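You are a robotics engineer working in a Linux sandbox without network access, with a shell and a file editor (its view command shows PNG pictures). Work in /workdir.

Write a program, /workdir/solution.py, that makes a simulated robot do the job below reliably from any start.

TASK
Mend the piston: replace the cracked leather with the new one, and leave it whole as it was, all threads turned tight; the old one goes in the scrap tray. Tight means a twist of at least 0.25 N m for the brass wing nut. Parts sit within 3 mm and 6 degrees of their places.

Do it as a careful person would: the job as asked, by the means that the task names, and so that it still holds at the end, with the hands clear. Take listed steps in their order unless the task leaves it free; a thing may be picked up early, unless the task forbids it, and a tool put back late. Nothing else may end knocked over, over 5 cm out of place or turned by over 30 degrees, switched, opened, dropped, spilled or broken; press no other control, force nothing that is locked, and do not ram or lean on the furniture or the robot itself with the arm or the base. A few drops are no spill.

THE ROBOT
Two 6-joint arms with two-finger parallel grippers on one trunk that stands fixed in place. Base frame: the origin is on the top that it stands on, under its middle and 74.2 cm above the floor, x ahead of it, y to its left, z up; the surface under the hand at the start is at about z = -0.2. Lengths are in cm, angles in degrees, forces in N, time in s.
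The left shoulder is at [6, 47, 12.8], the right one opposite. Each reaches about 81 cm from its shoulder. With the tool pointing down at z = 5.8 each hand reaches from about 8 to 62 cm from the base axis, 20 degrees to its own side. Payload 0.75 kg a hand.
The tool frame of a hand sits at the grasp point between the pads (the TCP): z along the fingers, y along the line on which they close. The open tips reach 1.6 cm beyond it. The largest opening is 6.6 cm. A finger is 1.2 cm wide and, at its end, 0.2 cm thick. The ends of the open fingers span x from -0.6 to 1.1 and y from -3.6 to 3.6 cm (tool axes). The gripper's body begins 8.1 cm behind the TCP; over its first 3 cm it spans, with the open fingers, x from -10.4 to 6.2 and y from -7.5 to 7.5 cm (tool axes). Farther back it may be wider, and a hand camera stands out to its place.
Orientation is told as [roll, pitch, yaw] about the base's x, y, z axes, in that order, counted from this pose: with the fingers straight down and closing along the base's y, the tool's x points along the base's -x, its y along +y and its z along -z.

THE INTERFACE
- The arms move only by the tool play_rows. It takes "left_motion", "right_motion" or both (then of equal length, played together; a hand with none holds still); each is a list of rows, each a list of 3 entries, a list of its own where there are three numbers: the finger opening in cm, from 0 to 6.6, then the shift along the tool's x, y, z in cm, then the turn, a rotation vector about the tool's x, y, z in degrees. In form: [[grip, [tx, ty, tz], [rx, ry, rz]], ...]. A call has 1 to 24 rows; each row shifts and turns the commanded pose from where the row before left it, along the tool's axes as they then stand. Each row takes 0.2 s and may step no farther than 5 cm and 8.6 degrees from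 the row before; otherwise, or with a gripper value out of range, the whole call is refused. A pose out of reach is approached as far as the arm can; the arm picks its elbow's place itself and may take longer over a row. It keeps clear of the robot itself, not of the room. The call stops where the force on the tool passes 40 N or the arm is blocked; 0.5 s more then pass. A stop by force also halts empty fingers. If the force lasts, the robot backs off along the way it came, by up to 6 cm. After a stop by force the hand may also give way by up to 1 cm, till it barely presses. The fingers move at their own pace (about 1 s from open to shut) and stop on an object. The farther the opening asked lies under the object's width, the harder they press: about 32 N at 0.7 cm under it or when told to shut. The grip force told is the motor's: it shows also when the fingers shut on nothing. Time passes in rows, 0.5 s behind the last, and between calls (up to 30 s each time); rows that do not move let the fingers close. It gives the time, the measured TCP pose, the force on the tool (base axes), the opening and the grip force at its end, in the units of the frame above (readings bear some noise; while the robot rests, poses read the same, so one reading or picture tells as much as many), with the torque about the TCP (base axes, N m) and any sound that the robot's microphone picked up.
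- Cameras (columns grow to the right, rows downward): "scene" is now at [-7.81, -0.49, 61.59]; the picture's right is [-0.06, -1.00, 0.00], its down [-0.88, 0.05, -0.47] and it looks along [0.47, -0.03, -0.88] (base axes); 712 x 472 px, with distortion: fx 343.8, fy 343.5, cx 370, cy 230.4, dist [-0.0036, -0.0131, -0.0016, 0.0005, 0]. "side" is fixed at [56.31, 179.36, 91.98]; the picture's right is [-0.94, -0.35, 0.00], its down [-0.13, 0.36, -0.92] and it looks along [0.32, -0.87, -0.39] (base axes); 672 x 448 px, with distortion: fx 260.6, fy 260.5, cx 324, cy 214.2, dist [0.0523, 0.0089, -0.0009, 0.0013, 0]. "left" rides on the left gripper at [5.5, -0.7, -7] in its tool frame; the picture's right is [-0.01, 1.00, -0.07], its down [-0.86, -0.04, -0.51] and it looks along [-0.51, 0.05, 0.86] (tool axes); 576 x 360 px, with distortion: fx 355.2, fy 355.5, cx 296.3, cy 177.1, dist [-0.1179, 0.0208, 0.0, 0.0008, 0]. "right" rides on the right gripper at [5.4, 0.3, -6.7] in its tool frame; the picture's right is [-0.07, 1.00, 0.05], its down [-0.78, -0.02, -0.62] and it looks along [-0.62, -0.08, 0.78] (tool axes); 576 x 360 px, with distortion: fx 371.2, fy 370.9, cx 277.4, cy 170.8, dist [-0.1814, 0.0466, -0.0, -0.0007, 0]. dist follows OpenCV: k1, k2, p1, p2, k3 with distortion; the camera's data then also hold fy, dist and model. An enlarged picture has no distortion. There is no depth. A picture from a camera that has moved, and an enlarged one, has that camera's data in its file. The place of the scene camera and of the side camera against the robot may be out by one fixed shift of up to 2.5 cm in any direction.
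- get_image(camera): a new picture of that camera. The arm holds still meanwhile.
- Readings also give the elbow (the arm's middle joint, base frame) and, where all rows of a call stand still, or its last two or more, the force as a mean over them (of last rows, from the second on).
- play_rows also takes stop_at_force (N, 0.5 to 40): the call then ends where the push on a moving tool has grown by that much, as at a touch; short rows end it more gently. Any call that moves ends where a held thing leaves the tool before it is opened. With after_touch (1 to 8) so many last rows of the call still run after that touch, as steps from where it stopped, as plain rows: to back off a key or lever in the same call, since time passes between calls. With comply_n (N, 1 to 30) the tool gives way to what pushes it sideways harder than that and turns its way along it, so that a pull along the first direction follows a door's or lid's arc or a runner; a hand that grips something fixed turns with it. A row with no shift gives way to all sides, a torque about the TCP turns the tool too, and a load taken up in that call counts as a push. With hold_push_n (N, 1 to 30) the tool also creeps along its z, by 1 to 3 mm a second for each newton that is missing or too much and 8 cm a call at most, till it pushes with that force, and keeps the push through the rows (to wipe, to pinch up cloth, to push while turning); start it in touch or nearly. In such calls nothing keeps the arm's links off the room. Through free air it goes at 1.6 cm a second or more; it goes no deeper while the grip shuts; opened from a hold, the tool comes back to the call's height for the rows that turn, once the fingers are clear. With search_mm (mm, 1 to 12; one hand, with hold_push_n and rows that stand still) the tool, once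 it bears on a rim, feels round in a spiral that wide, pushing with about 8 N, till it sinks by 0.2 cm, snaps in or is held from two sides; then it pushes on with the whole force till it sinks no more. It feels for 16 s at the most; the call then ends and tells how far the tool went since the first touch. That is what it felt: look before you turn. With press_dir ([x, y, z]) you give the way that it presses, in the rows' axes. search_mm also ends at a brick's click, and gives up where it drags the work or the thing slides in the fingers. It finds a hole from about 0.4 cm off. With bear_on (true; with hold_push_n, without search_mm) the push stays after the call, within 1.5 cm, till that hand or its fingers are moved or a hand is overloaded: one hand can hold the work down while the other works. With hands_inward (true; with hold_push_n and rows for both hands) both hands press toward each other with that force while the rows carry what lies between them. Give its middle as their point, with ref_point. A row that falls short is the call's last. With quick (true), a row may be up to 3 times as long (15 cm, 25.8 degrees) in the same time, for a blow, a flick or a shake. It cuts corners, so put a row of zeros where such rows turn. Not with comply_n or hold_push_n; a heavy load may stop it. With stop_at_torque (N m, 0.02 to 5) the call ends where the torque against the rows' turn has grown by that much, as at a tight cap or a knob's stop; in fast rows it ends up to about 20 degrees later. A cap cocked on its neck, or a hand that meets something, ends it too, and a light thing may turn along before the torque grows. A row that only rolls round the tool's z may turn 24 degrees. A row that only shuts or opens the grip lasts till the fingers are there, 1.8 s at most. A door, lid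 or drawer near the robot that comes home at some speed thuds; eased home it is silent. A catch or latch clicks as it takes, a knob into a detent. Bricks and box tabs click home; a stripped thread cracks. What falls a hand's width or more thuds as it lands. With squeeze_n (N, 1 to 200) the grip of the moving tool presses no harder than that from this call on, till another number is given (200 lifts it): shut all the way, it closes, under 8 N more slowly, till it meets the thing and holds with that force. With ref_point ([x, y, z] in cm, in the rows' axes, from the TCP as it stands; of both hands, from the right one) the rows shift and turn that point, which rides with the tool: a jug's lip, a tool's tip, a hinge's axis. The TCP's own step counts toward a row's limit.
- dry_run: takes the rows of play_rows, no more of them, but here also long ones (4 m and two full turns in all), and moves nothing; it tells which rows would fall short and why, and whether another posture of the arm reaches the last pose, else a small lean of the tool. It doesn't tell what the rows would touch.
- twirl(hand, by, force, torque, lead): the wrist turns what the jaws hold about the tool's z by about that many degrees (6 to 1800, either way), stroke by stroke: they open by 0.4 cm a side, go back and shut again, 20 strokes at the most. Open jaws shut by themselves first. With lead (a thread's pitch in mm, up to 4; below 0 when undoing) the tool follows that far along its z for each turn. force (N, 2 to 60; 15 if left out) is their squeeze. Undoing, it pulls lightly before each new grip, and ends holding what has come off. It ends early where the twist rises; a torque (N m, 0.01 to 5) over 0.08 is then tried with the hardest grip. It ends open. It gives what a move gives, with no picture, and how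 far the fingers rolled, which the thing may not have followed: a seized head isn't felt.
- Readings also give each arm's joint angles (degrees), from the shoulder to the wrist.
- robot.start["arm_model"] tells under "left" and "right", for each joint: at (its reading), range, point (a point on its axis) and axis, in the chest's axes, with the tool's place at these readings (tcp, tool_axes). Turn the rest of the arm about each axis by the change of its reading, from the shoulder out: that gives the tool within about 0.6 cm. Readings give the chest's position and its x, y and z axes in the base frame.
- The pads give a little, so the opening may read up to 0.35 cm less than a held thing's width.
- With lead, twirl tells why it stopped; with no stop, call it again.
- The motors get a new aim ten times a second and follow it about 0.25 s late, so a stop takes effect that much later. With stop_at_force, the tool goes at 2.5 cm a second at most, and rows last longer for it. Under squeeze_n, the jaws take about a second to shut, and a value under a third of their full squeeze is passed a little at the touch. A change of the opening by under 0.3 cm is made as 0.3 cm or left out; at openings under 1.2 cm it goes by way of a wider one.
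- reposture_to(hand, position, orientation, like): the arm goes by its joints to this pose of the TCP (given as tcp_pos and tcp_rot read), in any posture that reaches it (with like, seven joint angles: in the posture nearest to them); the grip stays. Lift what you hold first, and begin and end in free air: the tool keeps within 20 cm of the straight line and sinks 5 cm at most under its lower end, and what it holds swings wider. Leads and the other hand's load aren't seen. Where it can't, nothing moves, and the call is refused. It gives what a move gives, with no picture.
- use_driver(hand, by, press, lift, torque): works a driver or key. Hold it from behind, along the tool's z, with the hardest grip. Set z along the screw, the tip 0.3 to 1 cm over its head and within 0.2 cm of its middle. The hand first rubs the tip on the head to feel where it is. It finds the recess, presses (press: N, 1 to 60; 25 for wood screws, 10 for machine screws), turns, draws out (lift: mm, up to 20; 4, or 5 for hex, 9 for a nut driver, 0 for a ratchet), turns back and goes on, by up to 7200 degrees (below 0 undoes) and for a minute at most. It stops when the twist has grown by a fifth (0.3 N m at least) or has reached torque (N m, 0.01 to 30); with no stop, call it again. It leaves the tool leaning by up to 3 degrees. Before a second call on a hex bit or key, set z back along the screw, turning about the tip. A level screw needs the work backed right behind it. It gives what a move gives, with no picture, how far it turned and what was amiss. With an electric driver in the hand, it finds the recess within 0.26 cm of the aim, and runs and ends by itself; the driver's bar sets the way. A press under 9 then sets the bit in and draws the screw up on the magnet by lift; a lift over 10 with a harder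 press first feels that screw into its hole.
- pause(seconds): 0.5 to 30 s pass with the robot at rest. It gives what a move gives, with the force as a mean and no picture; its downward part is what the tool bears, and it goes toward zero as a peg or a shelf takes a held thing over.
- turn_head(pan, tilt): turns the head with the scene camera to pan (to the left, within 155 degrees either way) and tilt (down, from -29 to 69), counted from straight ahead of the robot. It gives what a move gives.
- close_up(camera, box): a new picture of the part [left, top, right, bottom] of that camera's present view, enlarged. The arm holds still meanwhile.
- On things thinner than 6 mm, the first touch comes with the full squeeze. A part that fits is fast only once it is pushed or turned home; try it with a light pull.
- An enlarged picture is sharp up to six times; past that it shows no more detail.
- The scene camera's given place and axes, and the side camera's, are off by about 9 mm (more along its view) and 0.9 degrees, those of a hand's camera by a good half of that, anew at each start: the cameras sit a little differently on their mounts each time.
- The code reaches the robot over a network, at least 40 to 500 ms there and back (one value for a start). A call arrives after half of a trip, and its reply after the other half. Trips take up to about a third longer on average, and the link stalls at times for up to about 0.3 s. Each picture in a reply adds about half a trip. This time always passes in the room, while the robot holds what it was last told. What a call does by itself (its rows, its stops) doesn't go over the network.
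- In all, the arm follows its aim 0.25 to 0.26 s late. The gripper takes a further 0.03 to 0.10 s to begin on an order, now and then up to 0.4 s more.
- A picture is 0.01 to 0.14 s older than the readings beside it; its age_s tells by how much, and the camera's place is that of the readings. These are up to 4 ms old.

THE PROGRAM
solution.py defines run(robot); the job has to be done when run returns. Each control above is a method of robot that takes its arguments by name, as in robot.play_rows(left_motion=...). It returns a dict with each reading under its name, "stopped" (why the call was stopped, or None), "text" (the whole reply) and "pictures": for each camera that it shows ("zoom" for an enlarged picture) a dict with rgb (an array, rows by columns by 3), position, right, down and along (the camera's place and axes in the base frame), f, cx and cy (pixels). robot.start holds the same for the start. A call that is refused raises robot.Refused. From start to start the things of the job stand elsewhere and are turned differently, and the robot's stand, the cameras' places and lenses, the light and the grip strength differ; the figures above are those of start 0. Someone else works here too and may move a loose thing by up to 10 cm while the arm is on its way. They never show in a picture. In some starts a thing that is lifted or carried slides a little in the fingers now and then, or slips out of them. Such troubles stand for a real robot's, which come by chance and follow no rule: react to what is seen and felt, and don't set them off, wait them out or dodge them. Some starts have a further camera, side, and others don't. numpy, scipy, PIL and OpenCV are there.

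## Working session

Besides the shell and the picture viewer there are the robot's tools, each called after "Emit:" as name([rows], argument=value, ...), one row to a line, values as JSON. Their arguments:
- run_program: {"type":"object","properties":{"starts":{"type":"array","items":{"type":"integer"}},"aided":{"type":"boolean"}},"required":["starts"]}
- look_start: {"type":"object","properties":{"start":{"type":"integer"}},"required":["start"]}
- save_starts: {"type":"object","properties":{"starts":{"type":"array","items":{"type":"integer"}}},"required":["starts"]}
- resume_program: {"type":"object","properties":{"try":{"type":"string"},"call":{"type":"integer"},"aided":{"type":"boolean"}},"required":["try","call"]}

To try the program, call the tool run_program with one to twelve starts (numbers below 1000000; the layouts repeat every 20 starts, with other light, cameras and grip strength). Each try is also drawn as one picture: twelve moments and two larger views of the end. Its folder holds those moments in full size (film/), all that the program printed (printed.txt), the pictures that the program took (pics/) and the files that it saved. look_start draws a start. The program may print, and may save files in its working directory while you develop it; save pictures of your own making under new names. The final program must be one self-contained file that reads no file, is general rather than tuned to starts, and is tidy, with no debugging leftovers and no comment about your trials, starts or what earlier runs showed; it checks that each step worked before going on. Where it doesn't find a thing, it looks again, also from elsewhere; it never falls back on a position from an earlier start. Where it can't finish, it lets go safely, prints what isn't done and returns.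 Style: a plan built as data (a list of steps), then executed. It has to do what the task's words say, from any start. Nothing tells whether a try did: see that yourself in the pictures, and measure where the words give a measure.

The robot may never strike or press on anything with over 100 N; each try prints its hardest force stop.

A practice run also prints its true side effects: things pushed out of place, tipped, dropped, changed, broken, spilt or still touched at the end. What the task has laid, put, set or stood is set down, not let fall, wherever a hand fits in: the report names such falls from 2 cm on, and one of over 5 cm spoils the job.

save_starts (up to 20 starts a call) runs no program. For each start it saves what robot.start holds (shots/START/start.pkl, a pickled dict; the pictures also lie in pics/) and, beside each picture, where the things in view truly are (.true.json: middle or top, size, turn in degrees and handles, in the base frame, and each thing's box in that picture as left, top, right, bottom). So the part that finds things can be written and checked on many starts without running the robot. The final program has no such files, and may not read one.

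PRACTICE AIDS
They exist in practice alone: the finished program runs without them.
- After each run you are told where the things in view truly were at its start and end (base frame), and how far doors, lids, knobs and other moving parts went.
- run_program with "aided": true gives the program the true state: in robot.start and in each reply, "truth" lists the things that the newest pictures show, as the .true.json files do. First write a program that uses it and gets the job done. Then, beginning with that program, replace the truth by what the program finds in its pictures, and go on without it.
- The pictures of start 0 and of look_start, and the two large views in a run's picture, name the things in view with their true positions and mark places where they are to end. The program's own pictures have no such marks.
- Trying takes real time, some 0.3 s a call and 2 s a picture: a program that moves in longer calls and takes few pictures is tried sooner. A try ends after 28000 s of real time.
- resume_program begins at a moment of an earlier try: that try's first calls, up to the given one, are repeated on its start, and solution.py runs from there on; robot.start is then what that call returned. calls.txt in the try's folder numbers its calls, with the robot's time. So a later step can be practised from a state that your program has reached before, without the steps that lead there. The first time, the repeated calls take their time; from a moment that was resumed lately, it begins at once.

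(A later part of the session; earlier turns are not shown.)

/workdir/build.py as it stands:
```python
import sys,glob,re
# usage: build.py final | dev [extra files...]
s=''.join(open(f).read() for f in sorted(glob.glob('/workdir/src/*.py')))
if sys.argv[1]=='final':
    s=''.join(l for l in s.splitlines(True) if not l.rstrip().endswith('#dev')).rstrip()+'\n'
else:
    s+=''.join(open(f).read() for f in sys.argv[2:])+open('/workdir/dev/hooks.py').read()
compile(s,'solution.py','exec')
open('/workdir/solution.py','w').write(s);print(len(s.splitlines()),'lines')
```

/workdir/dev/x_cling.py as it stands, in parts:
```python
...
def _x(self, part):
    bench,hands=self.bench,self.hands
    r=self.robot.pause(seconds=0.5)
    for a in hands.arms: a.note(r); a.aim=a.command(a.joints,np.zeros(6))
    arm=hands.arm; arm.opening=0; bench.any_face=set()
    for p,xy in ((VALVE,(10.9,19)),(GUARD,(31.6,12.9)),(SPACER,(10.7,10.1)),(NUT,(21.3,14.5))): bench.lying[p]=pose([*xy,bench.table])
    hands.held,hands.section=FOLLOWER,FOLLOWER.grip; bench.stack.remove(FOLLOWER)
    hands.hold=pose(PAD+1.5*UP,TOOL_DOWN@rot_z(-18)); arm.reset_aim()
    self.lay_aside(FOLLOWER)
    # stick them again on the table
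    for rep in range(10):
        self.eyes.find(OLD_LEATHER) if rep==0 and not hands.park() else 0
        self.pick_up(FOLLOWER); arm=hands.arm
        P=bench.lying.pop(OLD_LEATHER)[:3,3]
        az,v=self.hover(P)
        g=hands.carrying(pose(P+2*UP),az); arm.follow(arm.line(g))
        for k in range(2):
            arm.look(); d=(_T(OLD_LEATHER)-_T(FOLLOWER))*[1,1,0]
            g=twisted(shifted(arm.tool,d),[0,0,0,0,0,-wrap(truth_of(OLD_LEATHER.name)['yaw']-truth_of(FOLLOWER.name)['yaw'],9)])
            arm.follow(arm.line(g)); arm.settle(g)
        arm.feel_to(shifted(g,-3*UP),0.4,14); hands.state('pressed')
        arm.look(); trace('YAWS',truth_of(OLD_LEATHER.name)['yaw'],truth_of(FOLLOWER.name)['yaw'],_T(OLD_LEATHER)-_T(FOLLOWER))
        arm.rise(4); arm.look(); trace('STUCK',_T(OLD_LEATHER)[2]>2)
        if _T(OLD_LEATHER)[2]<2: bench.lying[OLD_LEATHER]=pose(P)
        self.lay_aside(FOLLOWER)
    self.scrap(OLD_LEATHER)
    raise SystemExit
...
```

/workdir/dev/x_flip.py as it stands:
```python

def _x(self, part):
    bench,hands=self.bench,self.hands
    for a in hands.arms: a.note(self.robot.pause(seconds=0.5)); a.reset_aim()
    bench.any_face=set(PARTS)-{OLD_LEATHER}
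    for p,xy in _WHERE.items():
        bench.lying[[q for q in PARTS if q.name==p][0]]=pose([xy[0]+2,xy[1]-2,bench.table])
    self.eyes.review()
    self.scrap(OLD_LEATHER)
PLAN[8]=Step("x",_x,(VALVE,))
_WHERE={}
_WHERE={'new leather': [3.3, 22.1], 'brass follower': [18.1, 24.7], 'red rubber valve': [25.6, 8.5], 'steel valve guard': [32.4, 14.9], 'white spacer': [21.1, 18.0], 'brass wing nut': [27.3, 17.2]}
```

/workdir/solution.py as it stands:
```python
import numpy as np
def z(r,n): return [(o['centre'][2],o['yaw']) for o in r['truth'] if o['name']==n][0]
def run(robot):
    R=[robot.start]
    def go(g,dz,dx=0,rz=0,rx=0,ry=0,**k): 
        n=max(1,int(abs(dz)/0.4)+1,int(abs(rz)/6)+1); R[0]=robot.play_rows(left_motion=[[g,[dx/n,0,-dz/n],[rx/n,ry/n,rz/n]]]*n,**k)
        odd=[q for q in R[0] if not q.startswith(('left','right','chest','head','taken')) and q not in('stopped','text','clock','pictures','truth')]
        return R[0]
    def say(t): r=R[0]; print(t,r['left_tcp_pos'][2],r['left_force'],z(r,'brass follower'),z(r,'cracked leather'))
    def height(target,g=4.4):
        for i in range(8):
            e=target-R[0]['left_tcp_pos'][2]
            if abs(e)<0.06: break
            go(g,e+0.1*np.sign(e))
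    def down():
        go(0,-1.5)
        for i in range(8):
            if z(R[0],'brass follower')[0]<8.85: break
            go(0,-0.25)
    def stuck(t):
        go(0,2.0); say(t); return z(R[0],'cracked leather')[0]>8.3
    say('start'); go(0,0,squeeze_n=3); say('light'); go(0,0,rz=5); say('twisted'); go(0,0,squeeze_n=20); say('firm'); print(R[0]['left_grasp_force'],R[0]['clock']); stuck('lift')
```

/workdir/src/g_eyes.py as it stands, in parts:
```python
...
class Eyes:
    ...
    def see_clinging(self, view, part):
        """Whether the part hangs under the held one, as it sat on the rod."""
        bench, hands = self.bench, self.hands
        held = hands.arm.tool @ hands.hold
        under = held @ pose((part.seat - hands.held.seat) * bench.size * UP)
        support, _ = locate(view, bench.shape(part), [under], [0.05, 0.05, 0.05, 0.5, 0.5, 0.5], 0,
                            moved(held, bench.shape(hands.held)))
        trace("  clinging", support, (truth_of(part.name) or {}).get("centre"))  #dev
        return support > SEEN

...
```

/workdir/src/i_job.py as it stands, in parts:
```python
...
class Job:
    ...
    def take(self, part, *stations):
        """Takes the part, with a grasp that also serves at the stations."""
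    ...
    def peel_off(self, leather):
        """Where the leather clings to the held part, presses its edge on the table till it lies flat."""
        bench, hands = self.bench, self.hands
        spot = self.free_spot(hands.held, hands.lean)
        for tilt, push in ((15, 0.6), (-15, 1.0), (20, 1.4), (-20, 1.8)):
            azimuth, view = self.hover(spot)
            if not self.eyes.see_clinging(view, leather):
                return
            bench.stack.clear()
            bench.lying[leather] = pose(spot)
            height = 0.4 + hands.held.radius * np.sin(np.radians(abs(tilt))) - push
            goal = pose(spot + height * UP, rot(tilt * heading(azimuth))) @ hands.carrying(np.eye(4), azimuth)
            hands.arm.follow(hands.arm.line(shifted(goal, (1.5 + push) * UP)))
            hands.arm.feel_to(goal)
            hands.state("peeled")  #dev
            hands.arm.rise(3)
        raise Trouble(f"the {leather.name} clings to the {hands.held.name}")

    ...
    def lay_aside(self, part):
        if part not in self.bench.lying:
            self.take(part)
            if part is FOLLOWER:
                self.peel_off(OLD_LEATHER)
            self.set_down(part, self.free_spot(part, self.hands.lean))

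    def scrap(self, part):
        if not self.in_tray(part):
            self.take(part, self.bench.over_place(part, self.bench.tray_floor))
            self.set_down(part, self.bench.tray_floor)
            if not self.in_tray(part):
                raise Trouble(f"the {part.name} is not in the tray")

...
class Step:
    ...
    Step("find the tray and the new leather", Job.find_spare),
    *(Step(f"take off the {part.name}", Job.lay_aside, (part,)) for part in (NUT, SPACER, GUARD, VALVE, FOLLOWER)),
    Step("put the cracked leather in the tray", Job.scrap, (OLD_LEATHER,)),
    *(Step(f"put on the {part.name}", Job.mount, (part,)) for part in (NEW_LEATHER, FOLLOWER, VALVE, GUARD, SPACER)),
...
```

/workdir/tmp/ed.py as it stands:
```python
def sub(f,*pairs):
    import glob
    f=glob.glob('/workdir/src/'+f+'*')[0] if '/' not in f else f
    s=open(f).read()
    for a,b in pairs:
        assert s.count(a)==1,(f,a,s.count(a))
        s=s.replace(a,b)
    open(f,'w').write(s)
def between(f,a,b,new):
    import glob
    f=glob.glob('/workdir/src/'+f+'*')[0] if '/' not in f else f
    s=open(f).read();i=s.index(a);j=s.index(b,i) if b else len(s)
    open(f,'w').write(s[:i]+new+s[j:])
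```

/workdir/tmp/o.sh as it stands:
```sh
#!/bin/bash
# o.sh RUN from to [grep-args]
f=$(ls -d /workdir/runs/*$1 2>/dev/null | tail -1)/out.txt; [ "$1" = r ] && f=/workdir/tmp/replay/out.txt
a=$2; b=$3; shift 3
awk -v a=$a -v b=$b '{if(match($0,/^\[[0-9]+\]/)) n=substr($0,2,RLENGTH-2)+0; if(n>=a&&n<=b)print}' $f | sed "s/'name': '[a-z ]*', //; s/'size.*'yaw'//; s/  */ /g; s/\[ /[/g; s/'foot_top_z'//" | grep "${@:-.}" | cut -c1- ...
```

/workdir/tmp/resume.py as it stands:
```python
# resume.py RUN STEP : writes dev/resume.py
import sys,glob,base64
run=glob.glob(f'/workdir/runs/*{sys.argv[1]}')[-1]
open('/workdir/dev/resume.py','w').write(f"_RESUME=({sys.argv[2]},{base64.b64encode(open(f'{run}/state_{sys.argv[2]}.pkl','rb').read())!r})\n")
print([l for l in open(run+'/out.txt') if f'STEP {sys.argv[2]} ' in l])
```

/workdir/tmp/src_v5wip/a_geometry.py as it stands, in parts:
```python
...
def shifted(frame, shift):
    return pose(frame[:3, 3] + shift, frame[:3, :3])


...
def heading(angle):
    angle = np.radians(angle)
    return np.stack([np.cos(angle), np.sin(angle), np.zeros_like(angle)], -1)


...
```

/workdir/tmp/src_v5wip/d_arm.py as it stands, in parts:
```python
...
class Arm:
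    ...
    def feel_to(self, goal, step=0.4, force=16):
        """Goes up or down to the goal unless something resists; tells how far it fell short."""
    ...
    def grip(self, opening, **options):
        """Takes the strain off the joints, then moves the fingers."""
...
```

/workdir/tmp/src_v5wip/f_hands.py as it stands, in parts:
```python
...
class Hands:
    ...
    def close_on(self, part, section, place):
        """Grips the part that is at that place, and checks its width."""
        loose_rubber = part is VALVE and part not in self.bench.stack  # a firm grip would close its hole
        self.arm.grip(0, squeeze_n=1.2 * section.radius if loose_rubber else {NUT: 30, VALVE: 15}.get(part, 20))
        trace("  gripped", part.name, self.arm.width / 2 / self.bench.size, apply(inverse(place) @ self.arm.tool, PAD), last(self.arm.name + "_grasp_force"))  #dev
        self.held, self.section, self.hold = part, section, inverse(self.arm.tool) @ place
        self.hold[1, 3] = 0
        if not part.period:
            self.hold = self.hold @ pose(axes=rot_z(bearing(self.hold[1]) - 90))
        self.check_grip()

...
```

Emit:
resume_program(try="024_start47", call=160, aided=true)

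```text
start 47: the program ran to its end; ended at 319 s after 4 calls; force stops 0; side effects: pp follower is still touched; picture: runs/040_start47/film.png
truly, at the start (base frame, cm): new leather middle [8.9, 11.0, 0.0], turned -85.0 degrees; brass follower middle [24.1, 3.1, 7.8], turned -92.0 degrees; red rubber valve middle [24.1, 3.1, 9.6], turned -92.0 degrees; steel valve guard middle [24.1, 3.1, 10.8], turned -92.0 degrees; white spacer middle [24.1, 3.1, 12.0], turned -92.0 degrees; brass wing nut middle [24.1, 3.1, 13.7], turned -92.0 degrees; cracked leather middle [24.1, 3.1, 7.1], turned -92.0 degrees; scrap tray top [23.9, -17.0, -0.4], turned -89.0 degrees; piston leaflet middle [45.5, 9.8, 11.9], turned -77.0 degrees; scrap tray middle [23.9, -17.0, 0.6], turned -89.0 degrees
truly, at the end (base frame, cm): new leather middle [8.9, 11.0, 0.0], turned -85.0 degrees; brass follower middle [24.0, 3.1, 8.7], turned -98.0 degrees; red rubber valve middle [5.6, 20.8, -0.2], turned -116.0 degrees; steel valve guard middle [22.0, 26.8, -0.1], turned -77.0 degrees; white spacer middle [14.6, 19.2, -0.3], turned -99.0 degrees; brass wing nut middle [23.6, 16.3, 0.4], turned -83.0 degrees; cracked leather middle [24.0, 3.1, 7.1], turned -96.0 degrees; scrap tray top [23.9, -17.0, -0.4], turned -89.0 degrees; piston leaflet middle [45.5, 9.8, 11.9], turned -77.0 degrees; scrap tray middle [23.9, -17.0, 0.6], turned -89.0 degrees
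start 10.1 [0.0, -0.6, 1.0] (7.8, -92.0) (7.1, -92.0)
light 9.98 [1.1, -0.5, 1.4] (7.8, -92.0) (7.1, -92.0)
twisted 9.98 [-0.4, -0.7, 1.3] (7.8, -96.0) (7.1, -96.0)
firm 9.97 [-1.0, 0.7, 0.9] (7.8, -97.0) (7.1, -96.0)
18.9 317.6
lift 10.88 [-0.3, 0.8, -4.5] (8.7, -98.0) (7.1, -96.0)
```

```bash
cd /workdir/tmp && python - <<'E'
from ed import *
sub('i_',
("""            if part is FOLLOWER:
                self.peel_off(OLD_LEATHER)
""",""),
("""    def scrap(self, part):""","""    def take_out_of(self, part, leather):
        self.take(part)
        self.peel_off(leather)
        self.lay_aside(part)

    def scrap(self, part):"""),
("(NUT, SPACER, GUARD, VALVE, FOLLOWER)),\n","(NUT, SPACER, GUARD, VALVE)),\n    Step(\"take off the brass follower\", Job.take_out_of, (FOLLOWER, OLD_LEATHER)),\n"),
("for tilt, push in ((15, 0.6), (-15, 1.0), (20, 1.4), (-20, 1.8)):","for tilt, force in ((14, 16), (-12, 28), (12, 36), (-12, 36)):"),
("""np.sin(np.radians(abs(tilt))) - push""","""np.sin(np.radians(abs(tilt)))"""),
("""shifted(goal, (1.5 + push) * UP)))
            hands.arm.feel_to(goal)""","""shifted(goal, 1.5 * UP)))
            hands.arm.feel_to(shifted(goal, -(force - 12) / 5 * UP), force=force)"""))
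sub('f_',
("""        loose_rubber = part is VALVE and part not in self.bench.stack  # a firm grip would close its hole
""","""        on_rod = place[2, 3] > self.bench.table + 4
        if part is FOLLOWER and on_rod:  # a jolt can wedge it in the leather
            self.arm.grip(0, squeeze_n=3)
        loose_rubber = part is VALVE and not on_rod  # a firm grip would close its hole
"""))
sub('/workdir/dev/x_cling.py',("    self.lay_aside(FOLLOWER)\n    #","    self.take_out_of(FOLLOWER,OLD_LEATHER)\n    #"),("        self.lay_aside(FOLLOWER)\n","        self.take_out_of(FOLLOWER,OLD_LEATHER)\n"),("range(10)","range(24)"),("-3*UP),0.4,14); hands","-3*UP+.5*heading(rep*77.)),0.4,14); hands"))
E
cd .. && python build.py dev dev/resume.py dev/x_cling.py
```

```text
1964 lines
```

Emit:
resume_program(try="024_start43", call=134, aided=true)

```text
start 43: the program ran to its end; ended at 1466 s after 763 calls; force stops 1, the hardest at 48 N; side effects: none; picture: runs/041_start43/film.png
truly, at the start (base frame, cm): new leather middle [9.0, -9.3, 0.7], turned -129.0 degrees; brass follower middle [20.5, 0.6, 8.8], turned -92.0 degrees; red rubber valve middle [20.5, 0.6, 10.6], turned -92.0 degrees; steel valve guard middle [20.5, 0.6, 11.9], turned -92.0 degrees; white spacer middle [20.5, 0.6, 13.1], turned -92.0 degrees; brass wing nut middle [20.5, 0.6, 14.9], turned -92.0 degrees; cracked leather middle [20.5, 0.6, 8.0], turned -92.0 degrees; scrap tray top [20.8, -19.2, 0.3], turned -91.0 degrees; scrap tray middle [20.8, -19.2, 1.4], turned -91.0 degrees; piston leaflet middle [46.2, -0.8, 12.3], turned -110.0 degrees
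truly, at the end (base frame, cm): new leather middle [9.0, -9.3, 0.7], turned -129.0 degrees; brass follower middle [18.5, 25.1, 1.1], turned -96.0 degrees; red rubber valve middle [10.9, 19.0, 0.5], turned -99.0 degrees; steel valve guard middle [31.6, 12.9, 0.6], turned -72.0 degrees; white spacer middle [10.7, 10.1, 0.5], turned -101.0 degrees; brass wing nut middle [21.3, 14.5, 1.1], turned -88.0 degrees; cracked leather middle [20.7, -19.2, 1.1], turned -56.0 degrees; scrap tray top [20.8, -19.2, 0.3], turned -91.0 degrees; scrap tray middle [20.8, -19.2, 1.4], turned -91.0 degrees; piston leaflet middle [46.2, -0.8, 12.3], turned -110.0 degrees
```

```bash
cd /workdir && grep -c "STUCK False" runs/041_start43/out.txt; tmp/o.sh 041_start43 0 1999 -E 'clinging 0.[3-9]|clinging 0.2[5-9]|peel|STUCK True|TROUBLE|Error|END' | cut -c1-100
```

```text
19
[4] clinging 0.639 [29.0, 22.1, 4.1]
[6] peeled [29.64 22.78 2.1 ] w 3.68 F [-1.0, 1.7, 8.8] T 0.09 spin -19 t 322.3
[96] STUCK True
[98] clinging 0.607 [29.1, 22.2, 4.5]
[100] peeled [29.8 22.7 2.26] w 3.52 F [-1.6, 2.8, 12.4] T 0.01 spin -20 t 463.9
[103] clinging 0.605 [29.0, 22.2, 4.3]
[106] peeled [30.35 22.67 1.79] w 3.52 F [-1.5, 1.0, 1.3] T 0.04 spin 19 t 475.3
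[110] clinging 0.547 [28.9, 22.4, 4.8]
[112] peeled [30.27 22.43 1.7 ] w 3.52 F [1.0, -2.2, 6.6] T 0.03 spin -19 t 486.1
[307] STUCK True
[309] clinging 0.653 [28.9, 22.1, 4.4]
[311] peeled [29.9 22.8 2.21] w 3.56 F [-0.4, 4.0, 12.1] T 0.04 spin -21 t 782.1
[314] clinging 0.594 [28.9, 22.2, 4.4]
[317] peeled [30.42 22.55 1.68] w 3.52 F [-1.4, 0.8, 0.4] T 0.02 spin 20 t 793.6
[517] STUCK True
[519] clinging 0.638 [29.1, 22.0, 4.2]
[521] peeled [29.75 22.81 2.18] w 3.56 F [-2.2, 4.3, 10.6] T -0.06 spin -20 t 1094.9
[549] STUCK True
[551] clinging 0.618 [29.0, 22.0, 4.1]
[553] peeled [29.82 22.71 2.21] w 3.54 F [-1.5, 4.1, 11.3] T -0.02 spin -21 t 1144.1
[641] STUCK True
[643] clinging 0.661 [29.0, 22.0, 4.0]
[645] peeled [29.73 22.76 2.26] w 3.54 F [-0.7, 3.7, 11.5] T -0.01 spin -20 t 1279.4
[763] END calls 764 pics 239 clock 1463.6 cpu 42.177
```

```bash
cd /workdir/tmp && python - <<'E'
from ed import *
sub('g_',("""get("centre"))  #dev
        return support > SEEN""","""get("centre"))  #dev
        return support > FOUND"""))
sub('/workdir/dev/x_flip.py',("xy[0]+2,xy[1]-2","xy[0],xy[1]"))
E
cd .. && python build.py dev dev/resume_flip.py dev/x_flip.py
```

```text
1945 lines
```

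Emit:
resume_program(try="022_start23", call=241, aided=true)

```text
start 23: the program ran to its end; ended at 981 s after 240 calls; force stops 0; side effects: pp follower was dropped, not set down; pp guard was dropped, not set down; picture: runs/042_start23/film.png
truly, at the start (base frame, cm): new leather middle [9.0, -9.3, 0.7], turned -129.0 degrees; brass follower middle [20.5, 0.6, 8.8], turned -92.0 degrees; red rubber valve middle [20.5, 0.6, 10.6], turned -92.0 degrees; steel valve guard middle [20.5, 0.6, 11.9], turned -92.0 degrees; white spacer middle [20.5, 0.6, 13.1], turned -92.0 degrees; brass wing nut middle [20.5, 0.6, 14.9], turned -92.0 degrees; cracked leather middle [20.5, 0.6, 8.0], turned -92.0 degrees; scrap tray top [20.8, -19.2, 0.3], turned -91.0 degrees; scrap tray middle [20.8, -19.2, 1.4], turned -91.0 degrees; piston leaflet middle [46.2, -0.8, 12.3], turned -110.0 degrees
truly, at the end (base frame, cm): new leather middle [20.5, 0.5, 8.0], turned -117.0 degrees; brass follower middle [20.6, 0.6, 8.8], turned -96.0 degrees; red rubber valve middle [20.6, 0.6, 10.6], turned 179.0 degrees; steel valve guard middle [20.5, 0.6, 11.9], turned 135.0 degrees; white spacer middle [20.5, 0.6, 13.1], turned -105.0 degrees; brass wing nut middle [20.5, 0.6, 14.9], turned 154.0 degrees; cracked leather middle [20.4, -18.5, 1.1], turned -102.0 degrees; scrap tray top [20.8, -19.2, 0.3], turned -91.0 degrees; scrap tray middle [20.8, -19.2, 1.4], turned -91.0 degrees; piston leaflet middle [46.2, -0.8, 12.3], turned -110.0 degrees
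The piston is mended.
```

```bash
cd /workdir && tmp/o.sh 042_start23 0 1999 -E 'STEP|faces|tip |lying|gripped|TROUBLE|Error|END|down' | cut -c1-120 | head -90
```

```text
[0] STEP 9 _x red rubber valve 484.3
[6] faces new leather [(165, 0.88), (97, 0.65), (40, 0.55), (29, 0.47)] None
[7] faces brass follower [(120, 0.77), (12, 0.37), (13, 0.38)] None
[8] faces red rubber valve [(10, 0.35), (7, 0.34), (2, 0.31), (39, 0.61)] None
[9] faces steel valve guard [(47, 0.67), (8, 0.36), (60, 0.63)] None
[10] faces white spacer [(50, 0.87), (0, 0.3)] None
[11] faces brass wing nut [(-10, 0.23), (-2, 0.29), (42, 0.59)] None
[12] faces brass wing nut [(-8, 0.24), (-8, 0.25), (41, 0.59)] None
[13] faces brass wing nut [(-11, 0.23), (-2, 0.28), (4, 0.32)] None
[14] faces brass wing nut [(-9, 0.24), (30, 0.5), (-9, 0.24)] None
[15] faces brass wing nut [(-29, 0.11), (1, 0.31), (6, 0.34)] None
[16] faces brass wing nut [(-28, 0.11), (-41, 0.01), (-3, 0.28)] None
[17] faces brass wing nut [(-14, 0.21), (-12, 0.21), (-14, 0.2)] None
[25] gripped cracked leather 2.694 [-0.08 0.06 0.5 ] 19.2
[29] down 0.29 [20.94 -19.35 1.04] w 5.21 F [-2.2, -1.8, 6.9] T -0.02 spin -2 t 553.1
[32] lying cracked leather 0.608 [0.01 0.03 0.06] 0.453 tilt 0.278 None
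[35] STEP 10 mount new leather 558.6
[38] faces new leather [(132, 0.77), (28, 0.4), (-49, 0.1), (4, 0.33)] None
[38] lying new leather 0.771 [-0.01 0.4 -0.22] -0.091 tilt 0.386 None
[42] gripped new leather 2.71 [0.02 -0.13 0.56] 18.9
[52] STEP 11 mount brass follower 589.5
[54] faces brass follower [(93, 0.68), (-20, 0.17), (9, 0.37)] None
[54] lying brass follower 0.685 [-0.07 0.33 0.03] 0.012 tilt 0.553 None
[56] gripped brass follower 1.888 [-0.04 -0.02 1.66] 19.2
[66] STEP 12 mount red rubber valve 619.0
[66] tip left -42 64 135.0 16.875
[69] faces red rubber valve [(-2, 0.29), (-2, 0.29), (-20, 0.15), (31, 0.56)] None
[69] lying red rubber valve 0.559 [0.26 0.35 -0.05] 1.247 tilt 179.714 None
[72] gripped red rubber valve 1.727 [0.07 0.06 0.52] 2.3
[76] down 0.07 [45.49 31.07 2.67] w 3.38 F [-3.3, 1.4, 5.0] T -0.04 spin 143 t 647.2
[80] faces red rubber valve [(80, 0.75), (67, 0.67), (29, 0.54), (33, 0.58)] 0
[82] faces red rubber valve [(59, 0.63), (48, 0.57), (-11, 0.21), (16, 0.43)] 0
[82] lying red rubber valve 0.635 [0.21 0.49 0.07] 0.118 tilt 0.493 0
[84] gripped red rubber valve 0.941 [-0.02 -0.01 0.53] 1.6
[96] STEP 13 mount steel valve guard 689.3
[96] tip left -42 64 -30.0 15.367
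[99] faces steel valve guard [(41, 0.63), (-15, 0.17), (58, 0.62)] 180
[99] lying steel valve guard 0.623 [0.16 0.18 -0.17] 1.109 tilt 179.89 180
[102] gripped steel valve guard 2.084 [0.01 -0.04 0.96] 19.4
[106] down -0.16 [45.35 31.07 2.43] w 4.03 F [-2.6, 0.6, 1.5] T -0.13 spin 143 t 715.9
[110] faces steel valve guard [(56, 0.75), (24, 0.49), (16, 0.39)] 0
[112] faces steel valve guard [(57, 0.76), (-21, 0.14), (13, 0.37)] 0
[112] lying steel valve guard 0.758 [-0.01 0.36 0.29] 0.124 tilt 0.307 0
[116] gripped steel valve guard 2.064 [0.02 -0.05 0.48] 18.5
[127] STEP 14 mount white spacer 754.3
[129] faces white spacer [(39, 0.74), (-24, 0.0)] 0
[129] lying white spacer 0.741 [0.01 0.34 0.06] 0.064 tilt 0.083 0
[131] gripped white spacer 1.081 [0.07 0. 0.26] 17.4
[141] STEP 15 fasten brass wing nut 781.4
[141] tip left -24.297 62 16.779 2.097
[143] faces brass wing nut [(-7, 0.25), (-1, 0.29), (30, 0.52)] 124
[143] lying brass wing nut 0.518 [0.17 0.22 -0.05] 1.555 tilt 123.897 124
[145] gripped brass wing nut 2.498 [0.05 -0.36 2.1 ] 32.7
[149] down -0.05 [31.52 14.02 3.02] w 4.83 F [-2.5, 0.8, 2.4] T -0.04 spin 141 t 803.4
[153] faces brass wing nut [(62, 0.7), (-17, 0.19), (2, 0.31)] 0
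[155] faces brass wing nut [(31, 0.5), (-17, 0.19), (-25, 0.13)] 0
[155] lying brass wing nut 0.499 [0.14 0.33 0.05] 0.112 tilt 0.871 0
[157] gripped brass wing nut 0.941 [0.01 -0.02 0.26] 33.2
[171] gripped brass wing nut 0.941 [-0.14 0.08 0.37] 32.8
[176] gripped brass wing nut 0.926 [0.19 -0.08 0.41] 33.2
[181] gripped brass wing nut 0.926 [-0.17 0.08 0.12] 32.8
[186] gripped brass wing nut 0.926 [0.25 -0.1 0.26] 32.9
[191] gripped brass wing nut 0.926 [-0.18 0.08 0.31] 33.2
[196] gripped brass wing nut 0.926 [0.24 -0.11 0.18] 32.6
[201] gripped brass wing nut 0.926 [-0.28 0.12 0.31] 33.4
[207] gripped brass wing nut 0.926 [0.23 -0.11 0.32] 33.3
[213] gripped brass wing nut 0.926 [-0.27 0.13 0.24] 32.9
[219] gripped brass wing nut 0.926 [0.21 -0.1 0.41] 32.5
[236] STEP 16 scrap cracked leather 973.5
[240] STEP 17 withdraw 979.6
[240] END calls 241 pics 54 clock 979.6 cpu 68.268
```

```bash
cd /workdir && cp -r src tmp/src_v6 2>/dev/null; ls; ls src dev tmp; wc -l src/*; cat build.py
```

```text
build.py
dev
pics
runs
shots
solution.py
src
start0
tmp
dev:
aid.py
base0.py
e1.py
e2.py
e3.py
e4.py
e5.py
e6.py
e7.py
e8.py
hooks.py
resume.py
resume_flip.py
x_cling.py
x_drop.py
x_flip.py
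x_valve.py

src:
a_geometry.py
b_vision.py
c_shapes.py
d_arm.py
e_bench.py
f_hands.py
g_eyes.py
h_nut.py
i_job.py

tmp:
a.jpg
b.jpg
build_v4.py
calib.py
collect.py
depth.py
dry.py
ed.py
fing.pkl
fing.py
g0.py
geo.pkl
geo.py
geo2.py
items.pkl
kin.pkl
kin.py
kin2.py
kin3.py
kin4.py
kin5.py
layouts.pkl
lib.py
mont.py
moves.py
nut.py
o.sh
pm.py
probe_head.py
refit.py
replay
replay.py
resume.py
servo.py
servo2.py
shade.pkl
shade.py
show.py
slides.py
slips.py
sol_v4.py
src_v1
src_v2
src_v3
src_v4
src_v5wip
src_v6
sum.sh
sup.py
t.py
t2.py
t3.py
t4.py
t5.py
t6.py
t7.py
t8.py
tips.py
tr.py
valve.sh
yaws.py
  221 src/a_geometry.py
  201 src/b_vision.py
  138 src/c_shapes.py
  238 src/d_arm.py
   97 src/e_bench.py
  179 src/f_hands.py
  308 src/g_eyes.py
  143 src/h_nut.py
  343 src/i_job.py
 1868 total
import sys,glob,re
# usage: build.py final | dev [extra files...]
s=''.join(open(f).read() for f in sorted(glob.glob('/workdir/src/*.py')))
if sys.argv[1]=='final':
    s=''.join(l for l in s.splitlines(True) if not l.rstrip().endswith('#dev')).rstrip()+'\n'
else:
    s+=''.join(open(f).read() for f in sys.argv[2:])+open('/workdir/dev/hooks.py').read()
compile(s,'solution.py','exec')
open('/workdir/solution.py','w').write(s);print(len(s.splitlines()),'lines')
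```

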